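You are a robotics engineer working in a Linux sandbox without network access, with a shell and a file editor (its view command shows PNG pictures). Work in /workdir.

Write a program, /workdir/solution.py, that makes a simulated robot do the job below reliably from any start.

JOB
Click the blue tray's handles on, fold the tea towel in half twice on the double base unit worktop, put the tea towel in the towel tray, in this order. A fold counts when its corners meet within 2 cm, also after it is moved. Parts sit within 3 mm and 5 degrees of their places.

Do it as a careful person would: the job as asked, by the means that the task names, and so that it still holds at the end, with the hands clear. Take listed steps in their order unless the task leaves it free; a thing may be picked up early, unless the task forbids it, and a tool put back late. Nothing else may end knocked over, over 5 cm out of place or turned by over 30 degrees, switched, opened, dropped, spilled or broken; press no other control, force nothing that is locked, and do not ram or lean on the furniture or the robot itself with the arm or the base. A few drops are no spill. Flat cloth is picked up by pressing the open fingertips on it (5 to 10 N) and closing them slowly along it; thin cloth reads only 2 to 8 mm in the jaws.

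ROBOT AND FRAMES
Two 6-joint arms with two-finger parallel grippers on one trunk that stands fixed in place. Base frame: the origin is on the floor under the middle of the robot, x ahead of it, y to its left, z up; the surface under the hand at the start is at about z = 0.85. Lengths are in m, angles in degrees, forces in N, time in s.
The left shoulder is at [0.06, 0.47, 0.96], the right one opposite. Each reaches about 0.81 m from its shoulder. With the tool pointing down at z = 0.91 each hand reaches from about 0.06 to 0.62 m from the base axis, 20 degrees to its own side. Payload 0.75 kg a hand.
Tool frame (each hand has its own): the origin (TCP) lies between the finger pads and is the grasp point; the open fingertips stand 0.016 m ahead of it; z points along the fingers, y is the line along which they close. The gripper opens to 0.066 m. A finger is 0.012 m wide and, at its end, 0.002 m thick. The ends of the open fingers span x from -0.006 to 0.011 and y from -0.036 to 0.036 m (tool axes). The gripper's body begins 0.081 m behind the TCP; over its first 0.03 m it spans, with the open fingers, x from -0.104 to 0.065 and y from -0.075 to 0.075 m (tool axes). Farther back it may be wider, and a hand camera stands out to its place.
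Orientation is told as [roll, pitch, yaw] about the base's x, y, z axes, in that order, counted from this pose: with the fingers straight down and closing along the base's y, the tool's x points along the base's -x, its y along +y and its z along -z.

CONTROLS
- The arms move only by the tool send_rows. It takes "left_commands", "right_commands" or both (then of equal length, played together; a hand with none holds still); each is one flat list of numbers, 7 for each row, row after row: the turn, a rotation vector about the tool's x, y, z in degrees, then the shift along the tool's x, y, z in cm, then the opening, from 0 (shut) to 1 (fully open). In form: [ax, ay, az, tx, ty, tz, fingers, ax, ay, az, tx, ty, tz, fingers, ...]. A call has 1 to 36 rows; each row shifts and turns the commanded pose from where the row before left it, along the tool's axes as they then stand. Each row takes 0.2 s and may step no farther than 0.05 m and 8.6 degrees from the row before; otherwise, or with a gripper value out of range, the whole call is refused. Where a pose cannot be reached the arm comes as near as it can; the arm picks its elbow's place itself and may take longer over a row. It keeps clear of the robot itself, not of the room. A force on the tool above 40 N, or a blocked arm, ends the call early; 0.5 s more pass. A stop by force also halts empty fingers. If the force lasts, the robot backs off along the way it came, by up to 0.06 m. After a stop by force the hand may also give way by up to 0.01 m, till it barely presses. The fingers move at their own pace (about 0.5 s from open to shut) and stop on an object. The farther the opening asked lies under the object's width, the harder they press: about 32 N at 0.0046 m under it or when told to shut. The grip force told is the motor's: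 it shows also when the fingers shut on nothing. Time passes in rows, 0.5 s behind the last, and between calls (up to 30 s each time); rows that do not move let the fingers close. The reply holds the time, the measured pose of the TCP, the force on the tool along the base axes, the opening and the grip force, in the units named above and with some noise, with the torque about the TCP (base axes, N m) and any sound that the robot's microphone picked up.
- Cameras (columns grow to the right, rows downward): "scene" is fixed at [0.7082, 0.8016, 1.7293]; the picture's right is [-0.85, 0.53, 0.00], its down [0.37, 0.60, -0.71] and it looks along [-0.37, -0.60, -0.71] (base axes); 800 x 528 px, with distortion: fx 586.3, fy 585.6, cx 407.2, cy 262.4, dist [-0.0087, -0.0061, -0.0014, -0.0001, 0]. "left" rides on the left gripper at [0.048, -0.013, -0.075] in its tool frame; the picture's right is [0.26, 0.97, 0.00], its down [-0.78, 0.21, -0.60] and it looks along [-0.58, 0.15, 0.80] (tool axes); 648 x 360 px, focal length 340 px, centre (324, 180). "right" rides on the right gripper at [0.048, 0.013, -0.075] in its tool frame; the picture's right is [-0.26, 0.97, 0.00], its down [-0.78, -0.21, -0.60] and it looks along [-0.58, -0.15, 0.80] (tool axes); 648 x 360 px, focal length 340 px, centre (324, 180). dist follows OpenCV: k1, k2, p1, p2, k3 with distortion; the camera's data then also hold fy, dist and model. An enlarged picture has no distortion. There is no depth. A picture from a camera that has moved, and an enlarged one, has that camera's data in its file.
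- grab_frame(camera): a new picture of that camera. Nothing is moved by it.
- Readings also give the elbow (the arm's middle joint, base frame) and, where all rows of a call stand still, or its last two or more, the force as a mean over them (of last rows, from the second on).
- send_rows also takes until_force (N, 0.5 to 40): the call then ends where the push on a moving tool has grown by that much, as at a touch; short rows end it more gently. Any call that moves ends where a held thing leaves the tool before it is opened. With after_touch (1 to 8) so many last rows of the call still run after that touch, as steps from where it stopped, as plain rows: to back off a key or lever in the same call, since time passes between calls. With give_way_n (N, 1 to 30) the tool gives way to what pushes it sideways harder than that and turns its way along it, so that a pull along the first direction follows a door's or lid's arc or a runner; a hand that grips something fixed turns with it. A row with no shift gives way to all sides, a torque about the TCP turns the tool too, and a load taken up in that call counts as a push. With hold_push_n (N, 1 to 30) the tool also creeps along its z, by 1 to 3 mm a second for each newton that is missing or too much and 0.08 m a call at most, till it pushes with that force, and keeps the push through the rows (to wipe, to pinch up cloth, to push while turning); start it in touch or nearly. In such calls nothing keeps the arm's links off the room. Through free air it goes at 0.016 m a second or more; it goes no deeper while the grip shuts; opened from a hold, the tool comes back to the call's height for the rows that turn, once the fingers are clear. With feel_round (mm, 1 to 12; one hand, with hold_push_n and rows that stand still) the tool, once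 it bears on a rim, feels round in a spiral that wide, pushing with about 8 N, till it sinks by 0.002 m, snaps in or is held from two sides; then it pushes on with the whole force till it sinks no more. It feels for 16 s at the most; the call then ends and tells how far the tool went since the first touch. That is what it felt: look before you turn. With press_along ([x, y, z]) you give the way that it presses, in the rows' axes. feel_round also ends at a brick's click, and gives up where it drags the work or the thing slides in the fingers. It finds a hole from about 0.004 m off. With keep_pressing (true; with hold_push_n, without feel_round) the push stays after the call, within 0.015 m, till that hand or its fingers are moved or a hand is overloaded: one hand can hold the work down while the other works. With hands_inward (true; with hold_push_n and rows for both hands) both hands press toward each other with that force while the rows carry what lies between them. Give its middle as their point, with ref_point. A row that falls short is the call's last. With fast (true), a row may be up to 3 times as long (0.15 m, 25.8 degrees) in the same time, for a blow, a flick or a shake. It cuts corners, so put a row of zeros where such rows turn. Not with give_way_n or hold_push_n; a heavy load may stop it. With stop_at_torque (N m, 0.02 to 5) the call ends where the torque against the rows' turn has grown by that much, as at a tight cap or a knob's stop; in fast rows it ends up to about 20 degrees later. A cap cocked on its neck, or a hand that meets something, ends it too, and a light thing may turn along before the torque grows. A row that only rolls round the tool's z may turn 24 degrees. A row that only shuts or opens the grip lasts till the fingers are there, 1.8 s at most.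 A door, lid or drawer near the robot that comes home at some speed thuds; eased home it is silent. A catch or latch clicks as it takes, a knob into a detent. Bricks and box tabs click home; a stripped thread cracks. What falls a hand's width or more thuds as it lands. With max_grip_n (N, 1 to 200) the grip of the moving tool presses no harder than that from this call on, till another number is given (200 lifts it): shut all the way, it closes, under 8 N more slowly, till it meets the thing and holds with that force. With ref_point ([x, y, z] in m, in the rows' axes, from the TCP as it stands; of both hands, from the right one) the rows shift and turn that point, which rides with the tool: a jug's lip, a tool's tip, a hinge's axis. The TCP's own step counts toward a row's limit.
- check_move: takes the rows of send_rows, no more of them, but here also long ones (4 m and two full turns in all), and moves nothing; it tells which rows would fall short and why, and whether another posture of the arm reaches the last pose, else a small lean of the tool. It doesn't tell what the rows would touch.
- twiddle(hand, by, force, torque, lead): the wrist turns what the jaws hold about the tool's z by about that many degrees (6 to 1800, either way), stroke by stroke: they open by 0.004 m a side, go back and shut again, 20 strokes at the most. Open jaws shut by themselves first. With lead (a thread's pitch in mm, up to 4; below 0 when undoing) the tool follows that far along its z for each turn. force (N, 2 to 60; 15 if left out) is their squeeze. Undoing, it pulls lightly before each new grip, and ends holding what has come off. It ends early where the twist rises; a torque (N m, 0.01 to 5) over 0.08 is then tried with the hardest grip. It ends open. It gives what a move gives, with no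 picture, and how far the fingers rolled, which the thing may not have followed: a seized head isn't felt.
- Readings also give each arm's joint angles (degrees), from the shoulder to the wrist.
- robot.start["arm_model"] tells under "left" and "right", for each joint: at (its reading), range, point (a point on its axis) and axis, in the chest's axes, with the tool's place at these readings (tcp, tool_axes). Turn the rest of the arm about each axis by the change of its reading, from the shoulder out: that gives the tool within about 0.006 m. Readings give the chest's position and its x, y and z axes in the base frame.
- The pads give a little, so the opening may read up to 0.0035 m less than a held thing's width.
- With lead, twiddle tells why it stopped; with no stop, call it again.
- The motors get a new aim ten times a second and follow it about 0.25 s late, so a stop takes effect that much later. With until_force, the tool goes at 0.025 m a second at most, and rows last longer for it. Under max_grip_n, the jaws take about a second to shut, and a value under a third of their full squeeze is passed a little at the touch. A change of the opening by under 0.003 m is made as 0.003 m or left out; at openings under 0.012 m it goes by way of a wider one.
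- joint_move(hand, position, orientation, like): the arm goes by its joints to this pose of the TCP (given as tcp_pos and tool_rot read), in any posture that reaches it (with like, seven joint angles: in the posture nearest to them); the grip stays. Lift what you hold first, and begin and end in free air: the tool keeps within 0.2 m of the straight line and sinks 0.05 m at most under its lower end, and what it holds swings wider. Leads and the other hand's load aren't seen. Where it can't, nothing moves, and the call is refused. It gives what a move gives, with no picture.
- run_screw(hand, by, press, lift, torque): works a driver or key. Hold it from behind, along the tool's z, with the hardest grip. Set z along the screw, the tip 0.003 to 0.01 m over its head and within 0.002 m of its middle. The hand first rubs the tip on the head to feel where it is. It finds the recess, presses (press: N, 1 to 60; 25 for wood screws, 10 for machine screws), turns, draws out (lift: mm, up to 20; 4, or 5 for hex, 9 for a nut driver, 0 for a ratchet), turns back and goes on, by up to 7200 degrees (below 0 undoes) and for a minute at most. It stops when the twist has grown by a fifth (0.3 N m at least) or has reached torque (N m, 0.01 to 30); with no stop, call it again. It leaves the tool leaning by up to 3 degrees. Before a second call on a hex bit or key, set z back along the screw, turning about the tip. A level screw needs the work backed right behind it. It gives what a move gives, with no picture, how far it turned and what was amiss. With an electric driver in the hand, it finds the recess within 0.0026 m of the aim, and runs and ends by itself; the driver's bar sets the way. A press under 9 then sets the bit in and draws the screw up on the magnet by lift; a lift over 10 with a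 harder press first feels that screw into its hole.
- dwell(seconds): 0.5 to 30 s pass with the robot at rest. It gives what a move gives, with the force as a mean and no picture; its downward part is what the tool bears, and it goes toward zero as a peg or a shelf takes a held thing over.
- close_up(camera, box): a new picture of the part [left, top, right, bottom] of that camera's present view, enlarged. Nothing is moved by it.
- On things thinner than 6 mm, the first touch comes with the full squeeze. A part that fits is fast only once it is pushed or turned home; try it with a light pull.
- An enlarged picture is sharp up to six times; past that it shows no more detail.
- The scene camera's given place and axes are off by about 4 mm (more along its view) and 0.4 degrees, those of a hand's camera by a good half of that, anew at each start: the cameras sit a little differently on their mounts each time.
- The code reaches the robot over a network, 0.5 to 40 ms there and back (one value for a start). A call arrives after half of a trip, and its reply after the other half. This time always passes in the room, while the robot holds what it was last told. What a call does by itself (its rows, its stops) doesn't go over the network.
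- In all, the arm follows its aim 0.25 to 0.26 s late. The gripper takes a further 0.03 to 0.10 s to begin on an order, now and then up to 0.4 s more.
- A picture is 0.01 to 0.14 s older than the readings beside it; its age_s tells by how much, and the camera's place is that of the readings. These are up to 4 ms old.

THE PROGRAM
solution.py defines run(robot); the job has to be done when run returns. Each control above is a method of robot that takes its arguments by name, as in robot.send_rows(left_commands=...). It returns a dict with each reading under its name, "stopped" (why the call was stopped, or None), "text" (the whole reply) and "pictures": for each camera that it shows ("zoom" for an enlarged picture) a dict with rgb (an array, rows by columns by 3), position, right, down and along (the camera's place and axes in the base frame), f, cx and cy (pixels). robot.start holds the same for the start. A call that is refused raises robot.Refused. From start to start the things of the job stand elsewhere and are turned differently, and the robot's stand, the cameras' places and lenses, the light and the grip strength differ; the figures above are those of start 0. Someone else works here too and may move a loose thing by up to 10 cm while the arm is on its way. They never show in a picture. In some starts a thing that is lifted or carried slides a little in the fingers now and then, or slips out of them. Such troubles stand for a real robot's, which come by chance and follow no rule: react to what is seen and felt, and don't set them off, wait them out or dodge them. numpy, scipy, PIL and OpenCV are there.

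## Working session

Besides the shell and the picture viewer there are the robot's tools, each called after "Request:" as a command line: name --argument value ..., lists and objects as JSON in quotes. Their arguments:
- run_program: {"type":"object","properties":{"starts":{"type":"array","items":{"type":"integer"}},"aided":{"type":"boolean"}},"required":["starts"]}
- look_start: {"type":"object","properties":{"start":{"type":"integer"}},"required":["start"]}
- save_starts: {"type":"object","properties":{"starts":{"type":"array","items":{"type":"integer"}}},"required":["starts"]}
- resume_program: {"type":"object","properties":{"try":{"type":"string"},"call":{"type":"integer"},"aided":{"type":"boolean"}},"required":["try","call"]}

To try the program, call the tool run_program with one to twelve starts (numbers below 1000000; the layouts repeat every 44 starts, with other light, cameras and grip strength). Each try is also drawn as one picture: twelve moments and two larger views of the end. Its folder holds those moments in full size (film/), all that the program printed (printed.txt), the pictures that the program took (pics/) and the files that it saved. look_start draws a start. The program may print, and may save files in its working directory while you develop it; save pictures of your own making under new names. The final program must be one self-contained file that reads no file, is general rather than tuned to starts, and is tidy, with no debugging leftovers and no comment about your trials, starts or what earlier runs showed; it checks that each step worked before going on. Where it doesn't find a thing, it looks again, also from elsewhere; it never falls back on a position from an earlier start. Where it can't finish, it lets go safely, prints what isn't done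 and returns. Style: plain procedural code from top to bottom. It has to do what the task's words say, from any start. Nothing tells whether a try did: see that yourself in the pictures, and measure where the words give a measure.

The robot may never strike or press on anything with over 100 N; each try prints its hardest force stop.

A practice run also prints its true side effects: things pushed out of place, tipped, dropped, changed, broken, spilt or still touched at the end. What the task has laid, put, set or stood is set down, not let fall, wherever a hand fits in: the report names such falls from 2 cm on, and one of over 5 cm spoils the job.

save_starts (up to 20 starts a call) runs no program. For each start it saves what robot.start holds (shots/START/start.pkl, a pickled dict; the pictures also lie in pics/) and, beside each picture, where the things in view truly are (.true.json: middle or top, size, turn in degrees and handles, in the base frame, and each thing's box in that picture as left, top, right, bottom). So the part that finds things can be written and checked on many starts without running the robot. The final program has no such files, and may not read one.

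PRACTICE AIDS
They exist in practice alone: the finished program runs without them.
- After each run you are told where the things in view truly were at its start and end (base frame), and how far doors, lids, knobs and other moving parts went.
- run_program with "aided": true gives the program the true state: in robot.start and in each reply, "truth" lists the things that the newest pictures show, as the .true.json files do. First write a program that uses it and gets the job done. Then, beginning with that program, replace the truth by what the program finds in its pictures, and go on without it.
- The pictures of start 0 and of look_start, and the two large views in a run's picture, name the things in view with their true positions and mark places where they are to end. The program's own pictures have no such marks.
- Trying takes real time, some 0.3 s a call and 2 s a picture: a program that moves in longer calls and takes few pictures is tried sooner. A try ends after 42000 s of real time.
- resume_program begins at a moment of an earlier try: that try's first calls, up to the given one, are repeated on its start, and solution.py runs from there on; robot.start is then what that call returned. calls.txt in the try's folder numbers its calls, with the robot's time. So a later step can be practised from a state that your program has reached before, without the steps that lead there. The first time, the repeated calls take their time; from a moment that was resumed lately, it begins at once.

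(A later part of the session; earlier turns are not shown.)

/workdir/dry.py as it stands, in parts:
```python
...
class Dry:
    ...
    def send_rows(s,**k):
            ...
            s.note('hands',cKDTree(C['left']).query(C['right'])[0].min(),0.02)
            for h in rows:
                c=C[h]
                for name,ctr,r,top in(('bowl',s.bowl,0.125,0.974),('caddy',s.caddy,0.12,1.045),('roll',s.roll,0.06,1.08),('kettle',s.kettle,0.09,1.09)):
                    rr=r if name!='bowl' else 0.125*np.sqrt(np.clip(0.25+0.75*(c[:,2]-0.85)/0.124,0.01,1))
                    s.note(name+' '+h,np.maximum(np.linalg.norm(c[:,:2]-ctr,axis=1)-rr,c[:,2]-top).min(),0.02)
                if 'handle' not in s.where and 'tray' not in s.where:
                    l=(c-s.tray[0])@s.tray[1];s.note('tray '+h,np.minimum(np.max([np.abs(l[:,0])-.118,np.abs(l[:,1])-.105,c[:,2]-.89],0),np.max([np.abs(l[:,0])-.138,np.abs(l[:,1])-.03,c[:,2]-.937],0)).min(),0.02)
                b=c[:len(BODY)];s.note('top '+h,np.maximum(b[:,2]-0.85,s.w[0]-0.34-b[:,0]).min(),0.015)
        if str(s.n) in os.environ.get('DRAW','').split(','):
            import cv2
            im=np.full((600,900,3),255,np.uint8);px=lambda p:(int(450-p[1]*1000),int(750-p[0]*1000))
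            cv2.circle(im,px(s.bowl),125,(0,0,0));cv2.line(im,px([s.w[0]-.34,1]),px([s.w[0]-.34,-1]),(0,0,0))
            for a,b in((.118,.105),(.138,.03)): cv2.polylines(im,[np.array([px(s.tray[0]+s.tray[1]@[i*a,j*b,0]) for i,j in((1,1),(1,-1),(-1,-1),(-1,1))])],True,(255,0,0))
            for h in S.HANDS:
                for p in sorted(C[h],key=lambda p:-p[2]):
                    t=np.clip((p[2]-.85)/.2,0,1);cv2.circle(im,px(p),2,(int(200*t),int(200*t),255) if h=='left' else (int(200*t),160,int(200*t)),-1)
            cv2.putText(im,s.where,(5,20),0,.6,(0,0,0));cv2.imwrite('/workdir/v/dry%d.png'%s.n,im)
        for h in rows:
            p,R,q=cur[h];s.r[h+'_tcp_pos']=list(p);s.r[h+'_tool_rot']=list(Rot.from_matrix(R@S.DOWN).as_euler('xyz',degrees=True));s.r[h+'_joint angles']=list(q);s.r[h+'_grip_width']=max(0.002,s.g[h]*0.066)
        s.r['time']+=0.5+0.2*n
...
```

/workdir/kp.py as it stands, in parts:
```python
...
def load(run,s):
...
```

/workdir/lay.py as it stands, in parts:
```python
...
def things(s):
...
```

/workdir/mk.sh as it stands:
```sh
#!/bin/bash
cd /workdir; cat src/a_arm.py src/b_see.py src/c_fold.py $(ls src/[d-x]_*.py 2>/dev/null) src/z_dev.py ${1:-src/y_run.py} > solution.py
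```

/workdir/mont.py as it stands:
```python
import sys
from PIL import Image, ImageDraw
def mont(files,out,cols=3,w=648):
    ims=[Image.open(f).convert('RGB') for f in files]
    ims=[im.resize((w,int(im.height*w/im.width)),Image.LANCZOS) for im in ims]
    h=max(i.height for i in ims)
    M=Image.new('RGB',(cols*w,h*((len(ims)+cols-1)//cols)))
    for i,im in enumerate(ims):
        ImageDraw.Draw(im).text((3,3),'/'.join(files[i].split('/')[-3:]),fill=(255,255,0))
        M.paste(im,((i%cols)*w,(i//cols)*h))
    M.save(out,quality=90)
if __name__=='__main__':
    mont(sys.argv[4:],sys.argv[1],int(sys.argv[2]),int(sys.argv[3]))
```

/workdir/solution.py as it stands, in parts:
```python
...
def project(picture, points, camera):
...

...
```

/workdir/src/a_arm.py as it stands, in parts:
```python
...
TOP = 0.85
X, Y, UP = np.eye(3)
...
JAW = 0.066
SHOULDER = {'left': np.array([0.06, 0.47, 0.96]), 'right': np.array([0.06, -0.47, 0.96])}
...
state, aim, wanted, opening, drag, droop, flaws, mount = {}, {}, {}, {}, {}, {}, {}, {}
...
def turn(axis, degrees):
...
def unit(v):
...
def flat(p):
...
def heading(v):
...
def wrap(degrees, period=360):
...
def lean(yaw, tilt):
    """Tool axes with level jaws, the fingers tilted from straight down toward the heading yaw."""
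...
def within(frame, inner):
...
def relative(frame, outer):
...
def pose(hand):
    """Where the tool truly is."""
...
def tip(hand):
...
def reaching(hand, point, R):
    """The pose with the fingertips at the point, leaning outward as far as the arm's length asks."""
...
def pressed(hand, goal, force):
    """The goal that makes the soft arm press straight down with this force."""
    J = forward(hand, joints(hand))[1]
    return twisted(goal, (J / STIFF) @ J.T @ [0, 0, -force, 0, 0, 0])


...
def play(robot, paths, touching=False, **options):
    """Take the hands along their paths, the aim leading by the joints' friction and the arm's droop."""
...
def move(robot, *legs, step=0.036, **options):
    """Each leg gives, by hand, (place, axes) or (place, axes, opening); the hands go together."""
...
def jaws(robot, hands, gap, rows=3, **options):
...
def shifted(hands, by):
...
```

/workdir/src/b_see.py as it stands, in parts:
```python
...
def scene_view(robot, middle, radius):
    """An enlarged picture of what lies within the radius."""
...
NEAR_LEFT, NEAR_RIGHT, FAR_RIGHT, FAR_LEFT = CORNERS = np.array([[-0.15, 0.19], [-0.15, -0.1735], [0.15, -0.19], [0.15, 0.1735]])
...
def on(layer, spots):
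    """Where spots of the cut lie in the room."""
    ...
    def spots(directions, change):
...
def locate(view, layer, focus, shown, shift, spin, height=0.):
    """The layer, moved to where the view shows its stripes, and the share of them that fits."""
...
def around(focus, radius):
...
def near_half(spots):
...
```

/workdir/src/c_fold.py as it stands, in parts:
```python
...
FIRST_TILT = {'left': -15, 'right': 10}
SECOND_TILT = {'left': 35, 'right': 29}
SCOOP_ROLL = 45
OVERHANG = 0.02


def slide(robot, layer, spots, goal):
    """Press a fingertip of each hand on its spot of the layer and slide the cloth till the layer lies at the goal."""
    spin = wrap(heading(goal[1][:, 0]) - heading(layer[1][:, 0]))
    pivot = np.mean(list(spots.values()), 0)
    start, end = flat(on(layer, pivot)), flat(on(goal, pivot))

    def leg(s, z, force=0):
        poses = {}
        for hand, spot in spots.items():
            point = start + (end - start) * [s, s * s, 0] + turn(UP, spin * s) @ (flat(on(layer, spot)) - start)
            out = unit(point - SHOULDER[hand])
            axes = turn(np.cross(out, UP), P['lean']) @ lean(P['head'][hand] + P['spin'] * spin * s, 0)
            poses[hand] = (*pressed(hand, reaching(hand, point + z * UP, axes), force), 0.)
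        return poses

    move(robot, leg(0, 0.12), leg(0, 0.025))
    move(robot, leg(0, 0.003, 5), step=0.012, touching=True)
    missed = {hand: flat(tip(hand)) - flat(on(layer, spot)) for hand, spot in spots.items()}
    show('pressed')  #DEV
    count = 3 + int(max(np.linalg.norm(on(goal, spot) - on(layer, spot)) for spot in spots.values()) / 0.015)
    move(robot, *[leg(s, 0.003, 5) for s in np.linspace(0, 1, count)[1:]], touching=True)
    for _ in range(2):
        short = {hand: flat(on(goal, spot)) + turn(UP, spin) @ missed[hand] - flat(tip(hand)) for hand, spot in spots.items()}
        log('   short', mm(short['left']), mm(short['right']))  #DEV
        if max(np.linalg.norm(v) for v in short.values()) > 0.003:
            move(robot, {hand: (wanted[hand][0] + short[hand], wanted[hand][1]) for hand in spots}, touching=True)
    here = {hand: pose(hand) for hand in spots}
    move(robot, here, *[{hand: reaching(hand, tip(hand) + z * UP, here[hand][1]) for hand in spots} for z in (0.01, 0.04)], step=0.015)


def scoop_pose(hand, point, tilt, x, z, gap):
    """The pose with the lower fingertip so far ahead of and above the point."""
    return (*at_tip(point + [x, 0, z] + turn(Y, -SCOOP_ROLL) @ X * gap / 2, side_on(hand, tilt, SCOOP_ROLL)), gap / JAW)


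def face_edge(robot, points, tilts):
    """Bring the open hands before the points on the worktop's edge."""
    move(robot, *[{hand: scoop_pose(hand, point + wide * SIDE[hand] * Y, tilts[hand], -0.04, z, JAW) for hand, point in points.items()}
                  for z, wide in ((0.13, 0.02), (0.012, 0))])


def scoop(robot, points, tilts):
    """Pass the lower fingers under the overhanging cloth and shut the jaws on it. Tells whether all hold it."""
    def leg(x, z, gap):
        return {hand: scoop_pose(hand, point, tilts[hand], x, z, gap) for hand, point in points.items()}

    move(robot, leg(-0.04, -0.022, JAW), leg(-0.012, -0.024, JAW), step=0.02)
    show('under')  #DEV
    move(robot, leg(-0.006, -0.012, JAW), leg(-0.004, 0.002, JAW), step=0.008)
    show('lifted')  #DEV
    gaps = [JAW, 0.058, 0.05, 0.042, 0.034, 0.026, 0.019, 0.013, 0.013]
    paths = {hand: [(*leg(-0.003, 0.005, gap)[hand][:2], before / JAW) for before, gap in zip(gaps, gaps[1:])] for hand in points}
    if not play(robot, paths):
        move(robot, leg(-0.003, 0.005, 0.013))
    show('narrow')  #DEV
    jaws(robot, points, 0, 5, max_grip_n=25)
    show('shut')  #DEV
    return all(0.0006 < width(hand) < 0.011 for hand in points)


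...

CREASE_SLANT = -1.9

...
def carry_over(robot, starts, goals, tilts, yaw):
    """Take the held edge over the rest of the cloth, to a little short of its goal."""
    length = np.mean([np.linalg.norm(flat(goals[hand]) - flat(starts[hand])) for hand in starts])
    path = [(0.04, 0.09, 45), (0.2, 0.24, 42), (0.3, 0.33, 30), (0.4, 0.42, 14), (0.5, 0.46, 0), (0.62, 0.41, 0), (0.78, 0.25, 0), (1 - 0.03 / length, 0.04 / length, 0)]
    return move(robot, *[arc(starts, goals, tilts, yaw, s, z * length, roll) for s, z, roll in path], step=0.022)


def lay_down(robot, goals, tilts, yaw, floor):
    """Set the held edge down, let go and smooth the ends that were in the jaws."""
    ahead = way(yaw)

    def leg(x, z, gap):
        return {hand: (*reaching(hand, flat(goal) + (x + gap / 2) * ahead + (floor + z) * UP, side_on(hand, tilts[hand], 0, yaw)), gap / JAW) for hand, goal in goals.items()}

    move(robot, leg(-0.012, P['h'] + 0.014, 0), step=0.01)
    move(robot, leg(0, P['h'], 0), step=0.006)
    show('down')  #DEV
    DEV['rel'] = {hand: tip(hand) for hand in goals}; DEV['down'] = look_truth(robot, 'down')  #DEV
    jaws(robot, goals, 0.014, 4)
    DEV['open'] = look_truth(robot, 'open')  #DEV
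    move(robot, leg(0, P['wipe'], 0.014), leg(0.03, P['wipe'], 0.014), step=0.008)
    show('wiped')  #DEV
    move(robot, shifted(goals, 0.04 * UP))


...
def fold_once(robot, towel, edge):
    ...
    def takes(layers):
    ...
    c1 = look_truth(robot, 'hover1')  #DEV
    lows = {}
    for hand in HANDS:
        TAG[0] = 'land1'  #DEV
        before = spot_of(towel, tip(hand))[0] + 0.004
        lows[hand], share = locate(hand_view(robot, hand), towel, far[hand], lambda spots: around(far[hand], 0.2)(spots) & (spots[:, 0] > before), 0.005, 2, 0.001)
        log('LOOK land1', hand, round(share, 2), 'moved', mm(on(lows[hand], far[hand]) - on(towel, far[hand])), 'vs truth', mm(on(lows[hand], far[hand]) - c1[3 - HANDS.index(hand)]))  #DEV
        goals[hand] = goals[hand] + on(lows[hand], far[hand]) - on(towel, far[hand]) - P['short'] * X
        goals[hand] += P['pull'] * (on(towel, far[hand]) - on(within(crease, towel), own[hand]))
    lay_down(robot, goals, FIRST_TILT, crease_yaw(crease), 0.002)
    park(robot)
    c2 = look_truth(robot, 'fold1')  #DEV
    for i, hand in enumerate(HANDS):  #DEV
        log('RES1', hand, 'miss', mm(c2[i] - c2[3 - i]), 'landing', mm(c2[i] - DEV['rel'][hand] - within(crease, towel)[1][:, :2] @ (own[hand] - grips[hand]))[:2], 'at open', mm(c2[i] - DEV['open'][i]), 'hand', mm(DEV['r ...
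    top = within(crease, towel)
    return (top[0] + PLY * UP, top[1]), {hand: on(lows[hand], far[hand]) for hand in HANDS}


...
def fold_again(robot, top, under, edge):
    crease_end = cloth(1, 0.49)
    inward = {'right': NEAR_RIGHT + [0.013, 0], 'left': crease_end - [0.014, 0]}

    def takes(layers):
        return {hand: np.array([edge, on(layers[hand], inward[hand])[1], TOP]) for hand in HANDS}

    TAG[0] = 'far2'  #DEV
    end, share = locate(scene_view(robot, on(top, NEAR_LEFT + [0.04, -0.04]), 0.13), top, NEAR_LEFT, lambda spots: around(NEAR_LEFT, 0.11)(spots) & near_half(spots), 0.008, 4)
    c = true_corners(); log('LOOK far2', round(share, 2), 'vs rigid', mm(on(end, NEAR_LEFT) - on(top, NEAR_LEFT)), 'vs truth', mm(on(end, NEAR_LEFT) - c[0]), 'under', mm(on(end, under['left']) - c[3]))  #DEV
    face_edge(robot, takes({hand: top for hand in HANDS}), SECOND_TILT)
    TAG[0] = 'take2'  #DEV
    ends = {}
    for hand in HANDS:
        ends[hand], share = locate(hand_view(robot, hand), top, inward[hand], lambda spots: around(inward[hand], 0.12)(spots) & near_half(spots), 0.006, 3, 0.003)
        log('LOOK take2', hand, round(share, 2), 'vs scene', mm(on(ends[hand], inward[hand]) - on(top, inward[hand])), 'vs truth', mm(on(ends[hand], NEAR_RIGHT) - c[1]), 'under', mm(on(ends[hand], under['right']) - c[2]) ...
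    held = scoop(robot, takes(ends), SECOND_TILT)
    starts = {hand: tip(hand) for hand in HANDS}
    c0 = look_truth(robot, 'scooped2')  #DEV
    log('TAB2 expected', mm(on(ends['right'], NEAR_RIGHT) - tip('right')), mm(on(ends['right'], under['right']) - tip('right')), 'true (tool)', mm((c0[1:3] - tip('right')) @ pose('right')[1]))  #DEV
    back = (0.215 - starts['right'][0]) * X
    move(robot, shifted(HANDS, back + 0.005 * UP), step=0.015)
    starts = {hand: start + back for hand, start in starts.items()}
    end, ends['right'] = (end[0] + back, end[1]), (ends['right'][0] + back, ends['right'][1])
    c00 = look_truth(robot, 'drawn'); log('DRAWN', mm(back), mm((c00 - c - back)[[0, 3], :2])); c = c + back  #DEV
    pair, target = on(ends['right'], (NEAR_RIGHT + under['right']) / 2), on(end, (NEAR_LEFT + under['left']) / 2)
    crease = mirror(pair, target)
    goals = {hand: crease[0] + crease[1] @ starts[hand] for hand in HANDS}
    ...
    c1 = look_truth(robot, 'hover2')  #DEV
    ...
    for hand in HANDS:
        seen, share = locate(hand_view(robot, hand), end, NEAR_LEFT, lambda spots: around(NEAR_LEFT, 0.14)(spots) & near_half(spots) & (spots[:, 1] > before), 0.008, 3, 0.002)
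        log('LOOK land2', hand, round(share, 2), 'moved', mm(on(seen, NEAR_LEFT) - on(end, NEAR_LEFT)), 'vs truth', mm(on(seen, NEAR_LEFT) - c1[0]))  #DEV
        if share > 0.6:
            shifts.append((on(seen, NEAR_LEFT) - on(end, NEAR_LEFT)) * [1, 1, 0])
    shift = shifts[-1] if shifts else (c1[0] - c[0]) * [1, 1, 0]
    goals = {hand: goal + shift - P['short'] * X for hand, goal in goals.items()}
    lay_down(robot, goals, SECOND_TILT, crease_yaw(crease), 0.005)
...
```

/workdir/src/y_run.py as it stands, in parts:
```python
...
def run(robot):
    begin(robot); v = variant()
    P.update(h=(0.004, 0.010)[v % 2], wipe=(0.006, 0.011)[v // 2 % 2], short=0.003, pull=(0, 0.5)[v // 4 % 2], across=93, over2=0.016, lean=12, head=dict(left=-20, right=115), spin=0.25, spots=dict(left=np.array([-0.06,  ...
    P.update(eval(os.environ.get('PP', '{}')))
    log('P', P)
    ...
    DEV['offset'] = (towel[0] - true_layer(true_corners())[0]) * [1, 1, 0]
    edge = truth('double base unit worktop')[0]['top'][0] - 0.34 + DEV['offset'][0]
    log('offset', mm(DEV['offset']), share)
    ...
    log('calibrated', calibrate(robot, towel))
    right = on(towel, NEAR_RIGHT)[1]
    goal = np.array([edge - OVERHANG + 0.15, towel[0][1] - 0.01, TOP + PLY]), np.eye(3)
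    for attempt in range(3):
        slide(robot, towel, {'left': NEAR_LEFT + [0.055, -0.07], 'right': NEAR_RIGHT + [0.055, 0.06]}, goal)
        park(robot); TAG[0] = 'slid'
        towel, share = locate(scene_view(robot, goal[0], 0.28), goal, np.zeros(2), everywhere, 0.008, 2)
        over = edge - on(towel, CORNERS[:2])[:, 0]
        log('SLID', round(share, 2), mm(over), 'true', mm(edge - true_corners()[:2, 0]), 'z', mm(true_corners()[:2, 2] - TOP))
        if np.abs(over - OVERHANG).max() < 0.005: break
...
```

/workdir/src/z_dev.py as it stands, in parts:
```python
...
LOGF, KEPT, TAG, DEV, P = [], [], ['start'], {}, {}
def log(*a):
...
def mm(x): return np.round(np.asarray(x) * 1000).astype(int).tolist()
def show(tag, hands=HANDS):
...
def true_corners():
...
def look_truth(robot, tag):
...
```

View /workdir/v/m.jpg

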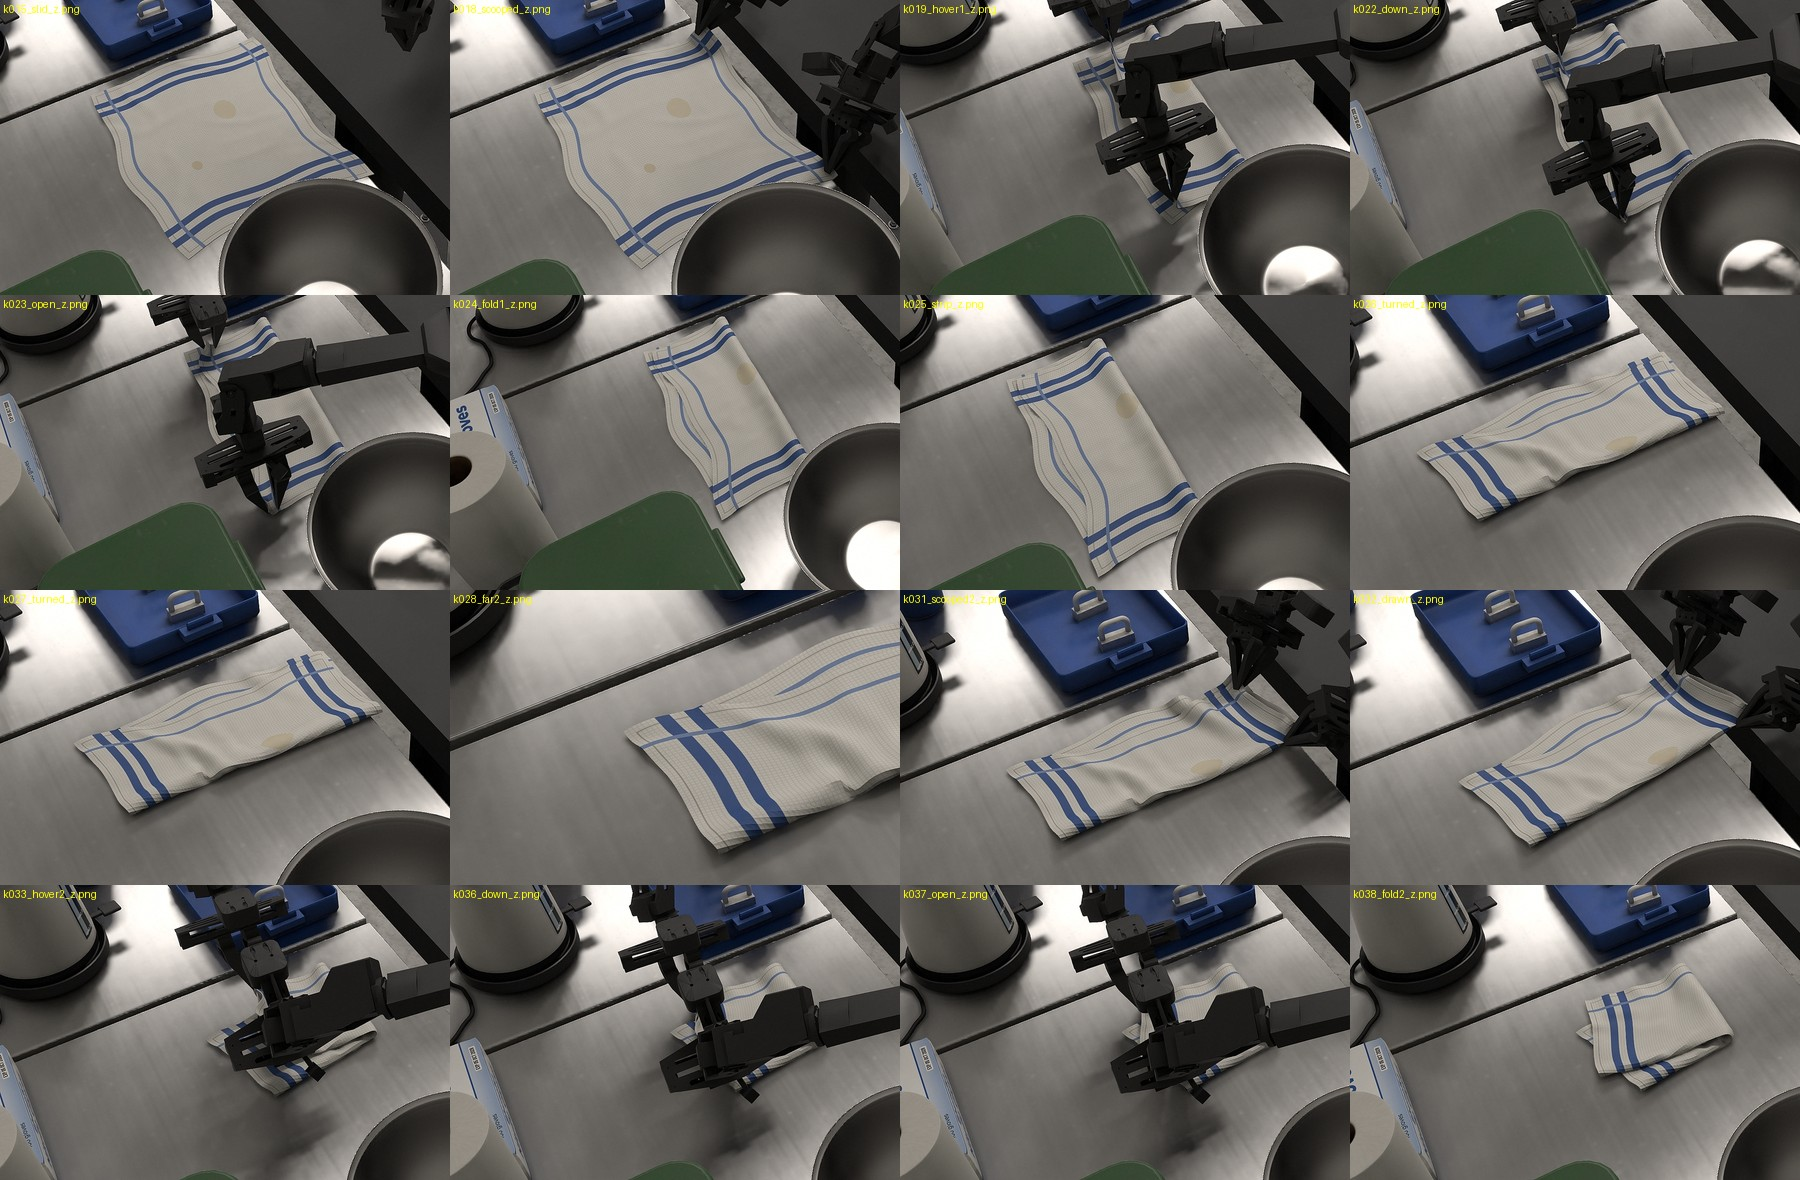

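```bash
cd /workdir && cat > t_edge.py <<'EOF'
import sys,numpy as np,cv2,kp,lay
import solution as S
fs=[]
for s in sys.argv[2:]:
    model,K=kp.load(sys.argv[1],s);w=lay.things(int(s)%44)['double base unit worktop']['top']
    for k in K:
        if k['tag']=='take1':
            p=kp.pic(k);im=cv2.resize(np.clip((p['rgb'][...,::-1]/255.)**0.6*255,0,255).astype(np.uint8),None,fx=1.4,fy=1.4);e=w[0]-0.34+k['offset'][0]
            for d,col in((0,(0,0,255)),(-0.01,(0,255,0)),(-0.02,(255,0,0))):
                P=np.array([[e+d,y,0.85] for y in np.arange(-0.4,0.5,0.006)])
                for q,u in zip(P,S.project(p,P,k['camera'])):
                    if (q-k['camera'][0])@k['camera'][1][:,2]>0.02: cv2.circle(im,tuple(np.int32(np.round((u+.5)*1.4))),1,col,-1)
            fs.append('v/e%s_%s.png'%(s,k['cam']));cv2.imwrite(fs[-1],im)
import os;os.system('python3 mont.py v/m.jpg 2 900 '+' '.join(fs))
EOF
python3 t_edge.py 020 0 135
```

```text
(no output)
```

View /workdir/v/m.jpg

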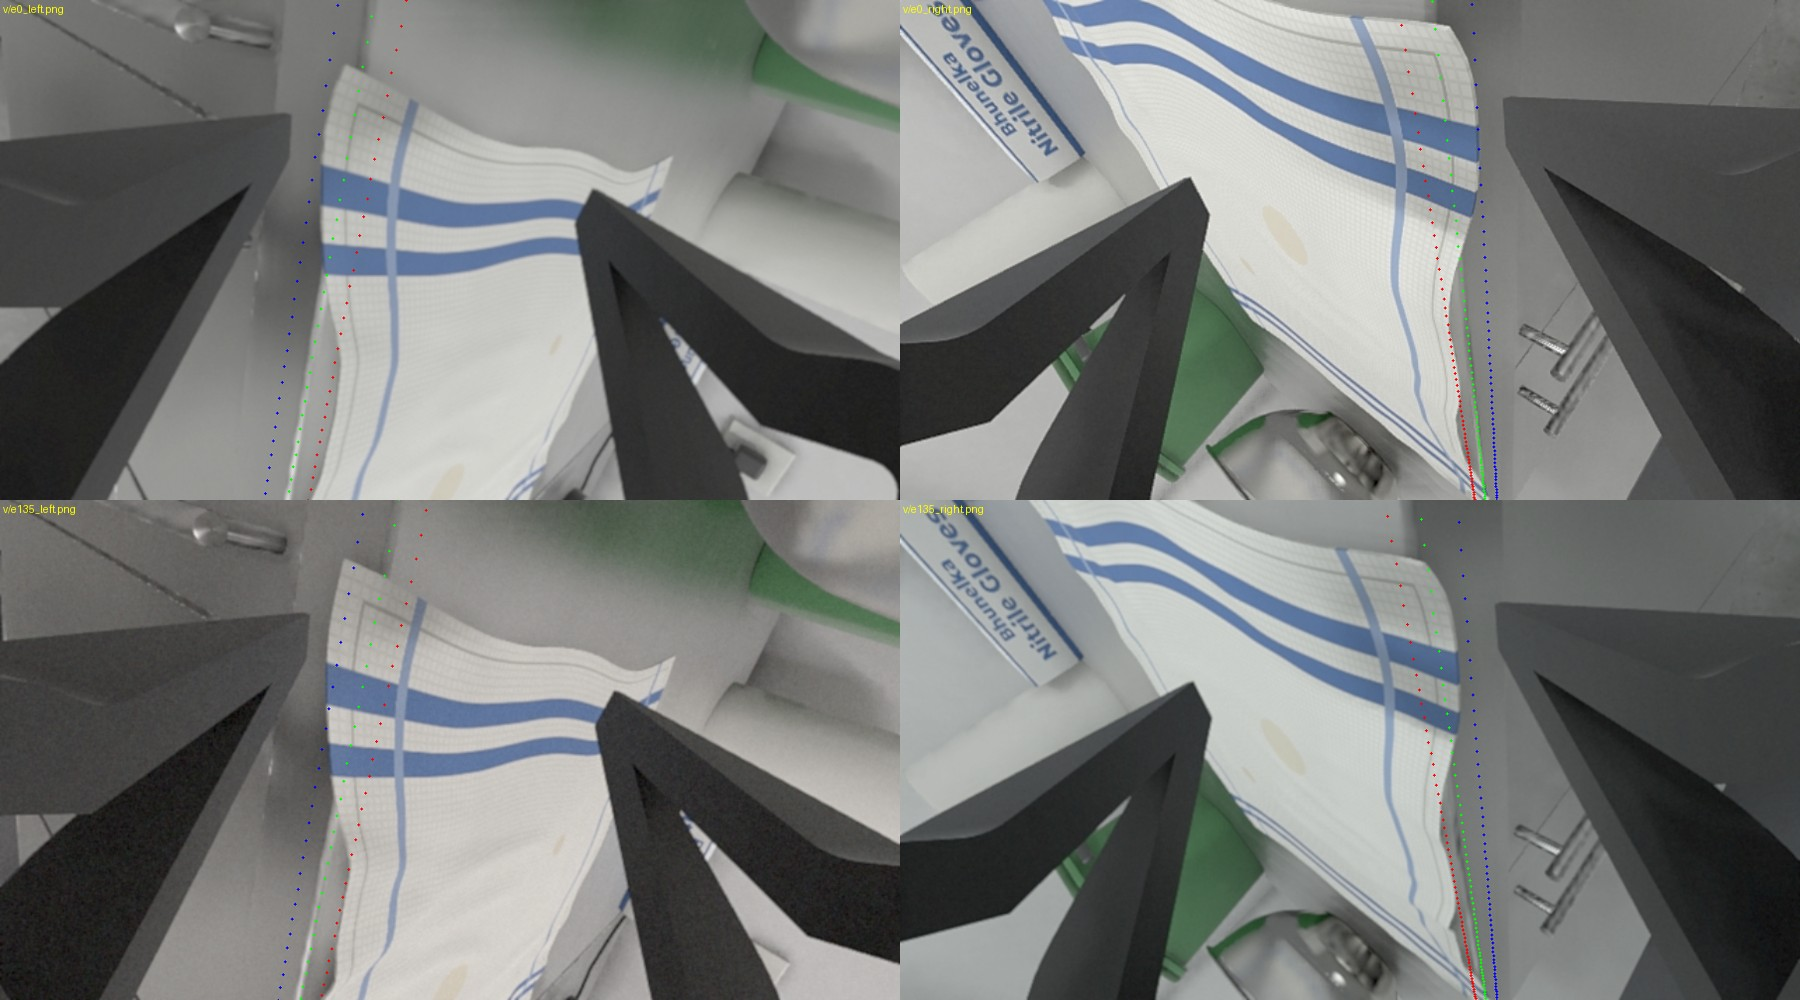

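```bash
cd /workdir && python3 - <<'EOF'
s=open('src/c_fold.py').read()
def rep(a,b,n=1):
    global s
    assert a in s,a
    s=s.replace(a,b)
rep("SECOND_TILT = {'left': 35, 'right': 29}","SECOND_TILT = {'left': 33, 'right': 30}")
rep("SCOOP_ROLL = 45\nOVERHANG = 0.02","SCOOP_ROLL = 40\nOVERHANG = 0.018")
rep("CREASE_SLANT = -1.9","CREASE_SLANT = -1.1")
rep("path = [(0.04, 0.09, 45), (0.2, 0.24, 42),","path = [(0.04, 0.1, SCOOP_ROLL), (0.2, 0.24, SCOOP_ROLL),")
# slide with stretch and a lead for the cloth's friction
a=s.index("def slide(");b=s.index("def scoop_pose")
s=s[:a]+'''def slide(robot, layer, spots, goal):
    """Press a fingertip of each hand on its spot of the layer and slide the cloth, kept taut, till the layer lies at the goal."""
    spin = wrap(heading(goal[1][:, 0]) - heading(layer[1][:, 0]))
    pivot = np.mean(list(spots.values()), 0)
    start, end = flat(on(layer, pivot)), flat(on(goal, pivot))

    def place(spot, s):
        arm = turn(UP, spin * s) @ (flat(on(layer, spot)) - start)
        return start + (end - start) * [s, s * s, 0] + arm + unit(arm) * P['taut'] * min(1, 5 * s) * abs(spin) / 90

    def leg(s, z, force=0):
        poses = {}
        for hand, spot in spots.items():
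            point = place(spot, s)
            out = unit(point - SHOULDER[hand])
            axes = turn(np.cross(out, UP), 12) @ lean(PRESS_YAW[hand] + spin * s / 4, 0)
            push = force * (P['mu'] * unit(point - place(spot, s - 0.05)) - UP if s else -UP)
            poses[hand] = (*pressed(hand, reaching(hand, point + z * UP, axes), push), 0.)
        return poses

    move(robot, leg(0, 0.12), leg(0, 0.025))
    move(robot, leg(0, 0.003, 5), step=0.012, touching=True)
    missed = {hand: flat(tip(hand)) - place(spot, 0) for hand, spot in spots.items()}
    show('pressed')  #DEV
    count = 3 + int(max(np.linalg.norm(place(spot, 1) - place(spot, 0)) for spot in spots.values()) / 0.015)
    move(robot, *[leg(s, 0.003, 5) for s in np.linspace(0, 1, count)[1:]], touching=True)
    for _ in range(2):
        short = {hand: place(spot, 1) + turn(UP, spin) @ missed[hand] - flat(tip(hand)) for hand, spot in spots.items()}
        log('   short', mm(short['left']), mm(short['right']))  #DEV
        if max(np.linalg.norm(v) for v in short.values()) > 0.003:
            move(robot, {hand: (wanted[hand][0] + short[hand], wanted[hand][1]) for hand in spots}, touching=True)
    here = {hand: pose(hand) for hand in spots}
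    move(robot, here, *[{hand: reaching(hand, tip(hand) + z * UP, here[hand][1]) for hand in spots} for z in (0.01, 0.04)], step=0.015)


'''+s[b:]
rep("SCOOP_ROLL = 40","PRESS_YAW = {'left': -20, 'right': 115}\nSCOOP_ROLL = 40")
a=s.index("    move(robot, leg(-0.04, -0.022, JAW)");b=s.index("    show('shut')")
s=s[:a]+'''    move(robot, leg(-0.038, -0.02, JAW), leg(-0.01, -0.021, JAW), step=0.02)
    show('under')  #DEV
    move(robot, leg(-0.007, -0.008, JAW), leg(-0.006, 0.01, JAW), leg(P['deep'], 0.013, JAW), step=0.008)
    show('lifted')  #DEV
    gaps = [JAW, 0.058, 0.05, 0.042, 0.034, 0.026, 0.018, 0.018]
    play(robot, {hand: [(*leg(P['deep'], 0.013, gap)[hand][:2], before / JAW) for before, gap in zip(gaps, gaps[1:])] for hand in points})
    show('narrow')  #DEV
    jaws(robot, points, 0, 5, max_grip_n=25)
'''+s[b:]
rep("""    show('shut')  #DEV
""","""    show('shut')  #DEV
    wanted.update({hand: (pose(hand)[0], wanted[hand][1]) for hand in points})
""")
rep("tilts[hand], -0.04, z, JAW)","tilts[hand], -0.038, z, JAW)")
rep("""    move(robot, leg(0, P['wipe'], 0.014), leg(0.03, P['wipe'], 0.014), step=0.008)
    show('wiped')  #DEV
    move(robot, shifted(goals, 0.04 * UP))
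""","""    move(robot, leg(P['away'], P['h'] + 0.035, 0.014), step=0.008)
    move(robot, shifted(goals, 0.03 * UP))
""")
rep("""        goals[hand] += P['pull'] * (on(towel, far[hand]) - on(within(crease, towel), own[hand]))
""","")
rep("""    end, ends['right'] = (end[0] + back, end[1]), (ends['right'][0] + back, ends['right'][1])
    c00 = look_truth(robot, 'drawn'); log('DRAWN', mm(back), mm((c00 - c - back)[[0, 3], :2])); c = c + back  #DEV
""","""    ends['right'] = ends['right'][0] + back, ends['right'][1]
    TAG[0] = 'far2'  #DEV
    end = top[0] + back, top[1]
    end, share = locate(scene_view(robot, on(end, NEAR_LEFT + [0.04, -0.04]), 0.14), end, NEAR_LEFT, lambda spots: around(NEAR_LEFT, 0.11)(spots) & near_half(spots), 0.015, 5)
    c = true_corners(); log('DRAWN', mm(back), round(share, 2), 'vs rigid', mm(on(end, NEAR_LEFT) - on(top, NEAR_LEFT) - back), 'vs truth', mm(on(end, NEAR_LEFT) - c[0]), 'under', mm(on(end, under['left']) - c[3]))  #DEV
""")
a=s.index("    TAG[0] = 'far2'  #DEV");b=s.index("    face_edge(robot, takes({hand: top for")
s=s[:a]+s[b:]
rep("(spots[:, 1] > before), 0.008, 3, 0.002)","(spots[:, 1] > before), 0.006, 3, 0.002)")
rep("""        if share > 0.6:
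            shifts""","""        if share > 0.8 and hand == 'right':
            shifts""")
rep("shift = shifts[-1] if shifts else (c1[0] - c[0]) * [1, 1, 0]","shift = shifts[-1] if shifts else np.zeros(3)")
rep("goal + shift - P['short'] * X","goal + shift - P['short2'] * X")
open('src/c_fold.py','w').write(s)
s=open('src/a_arm.py').read()
rep('''    """The goal that makes the soft arm press straight down with this force."""''','''    """The goal that makes the soft arm press with this force."""''')
rep("J.T @ [0, 0, -force, 0, 0, 0])","J[:3].T @ force)")
open('src/a_arm.py','w').write(s)
s=open('src/y_run.py').read()
a=s.index("    P.update(h=");b=s.index("    P.update(eval")
s=s[:a]+"    P.update(h=(0.004, 0.010)[v % 2], away=(0.025, 0.008)[v // 2 % 2], taut=(0.003, 0.006)[v // 4 % 2], mu=0.4, deep=0.004, short=0.003, short2=0.003, across=93, over2=0.012, spots=dict(left=np.array([-0.06, 0.1]), right=np.array([-0.08, -0.115])))\n"+s[b:]
rep("['top'][0] - 0.34 +","['top'][0] - 0.35 +")
rep("""    right = on(towel, NEAR_RIGHT)[1]
""","""    right = on(towel, NEAR_RIGHT)[1]
    if v == 0 and hasattr(robot, 'check_move'):
        rows, last = [], aim['left']
        for z in (0.15, 0, -0.01, -0.02, -0.03, -0.04, -0.05, -0.06):
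            p, R, _ = scoop_pose('left', np.array([0.248, 0.07, TOP]), 33, -0.038, z, JAW); sh, sp = relative(last, (p, R)); last = p, R
            rows += [float(x) for x in np.r_[Rot.from_matrix(sp).as_rotvec(degrees=True), sh * 100, 1]]
        log('PROBE', robot.check_move(left_commands=rows)['text'])
""")
open('src/y_run.py','w').write(s)
s=open('dry.py').read()
s=s.replace("s.w[0]-0.34-b","s.w[0]-0.35-b").replace("w[0]-.34","w[0]-.35")
open('dry.py','w').write(s)
EOF
./mk.sh && python3 dry.py 0 7 14 19
```

```text
Traceback (most recent call last):
  File "/workdir/dry.py", line 74, in <module>
    os.makedirs(f'/tmp/d_start{st}',exist_ok=True);os.chdir(f'/tmp/d_start{st}');solution.run(rb);print('--',st,'calls',rb.n,'t %.0f'%rb.r['time'])
                                                                                 ~~~~~~~~~~~~^^^^
  File "/workdir/solution.py", line 785, in run
    fold_again(robot, top, under, edge)
    ~~~~~~~~~~^^^^^^^^^^^^^^^^^^^^^^^^^
  File "/workdir/solution.py", line 661, in fold_again
    log('LOOK take2', hand, round(share, 2), 'vs scene', mm(on(ends[hand], inward[hand]) - on(top, inward[hand])), 'vs truth', mm(on(ends[hand], NEAR_RIGHT) - c[1]), 'under', mm(on(ends[hand], under['right']) - c[2]))  #DEV
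                                                                                                                                                               ^
UnboundLocalError: cannot access local variable 'c' where it is not associated with a value
```

```bash
cd /workdir && python3 - <<'EOF'
s=open('src/c_fold.py').read()
s=s.replace("    TAG[0] = 'take2'  #DEV\n","    TAG[0] = 'take2'; c = true_corners()  #DEV\n")
open('src/c_fold.py','w').write(s)
EOF
./mk.sh && python3 dry.py 0 7 14 19 | cut -c1-70
```

```text
-- 0 calls 43 t 96
    bowl left 20 #9 slide:512
    bowl left 19 #10 slide:513
    bowl left 12 #19 fold_once:623/carry_over:579
    bowl left 13 #20 fold_once:632/lay_down:589
    bowl left 20 #21 fold_once:632/lay_down:590
    tray right 19 #37 fold_again:677/carry_over:579
    tray right 14 #39 fold_again:689/lay_down:590
    tray right 14 #40 fold_again:689/lay_down:593
    tray right 14 #41 fold_again:689/lay_down:595
-- 7 calls 43 t 95
    bowl left 13 #7 calibrate:458
    bowl left 10 #8 calibrate:458
    bowl left 13 #9 slide:512
    bowl left 3 #19 fold_once:623/carry_over:579
    bowl left -2 #20 fold_once:632/lay_down:589
    tray right 12 #20 fold_once:632/lay_down:589
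    bowl left 2 #21 fold_once:632/lay_down:590
    bowl left 4 #22 fold_once:632/lay_down:593
    bowl left -0 #23 fold_once:632/lay_down:595
    bowl left 15 #24 fold_once:632/lay_down:596
-- 14 calls 43 t 97
    tray right 19 #7 calibrate:458
    tray right 12 #9 slide:512
    tray right 18 #10 slide:513
    tray right 7 #19 fold_once:623/carry_over:579
    tray right -2 #20 fold_once:632/lay_down:589
    tray right 1 #21 fold_once:632/lay_down:590
    tray right 1 #22 fold_once:632/lay_down:593
    tray right 4 #23 fold_once:632/lay_down:595
    tray right -1 #26 slide:512
    tray right -5 #27 slide:513
    tray right -4 #28 slide:517
    singular left 10 #37 fold_again:677/carry_over:579
    tray right 5 #37 fold_again:677/carry_over:579
    tray right 9 #38 fold_again:689/lay_down:589
    tray right -5 #39 fold_again:689/lay_down:590
    tray right -5 #40 fold_again:689/lay_down:593
    tray right -1 #41 fold_again:689/lay_down:595
-- 19 calls 43 t 97
    tray right 16 #19 fold_once:623/carry_over:579
    tray right 8 #20 fold_once:632/lay_down:589
    tray right 14 #21 fold_once:632/lay_down:590
    tray right -3 #37 fold_again:677/carry_over:579
    tray right -7 #38 fold_again:689/lay_down:589
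    tray right -8 #39 fold_again:689/lay_down:590
    tray right -5 #40 fold_again:689/lay_down:593
    tray right 1 #41 fold_again:689/lay_down:595
```

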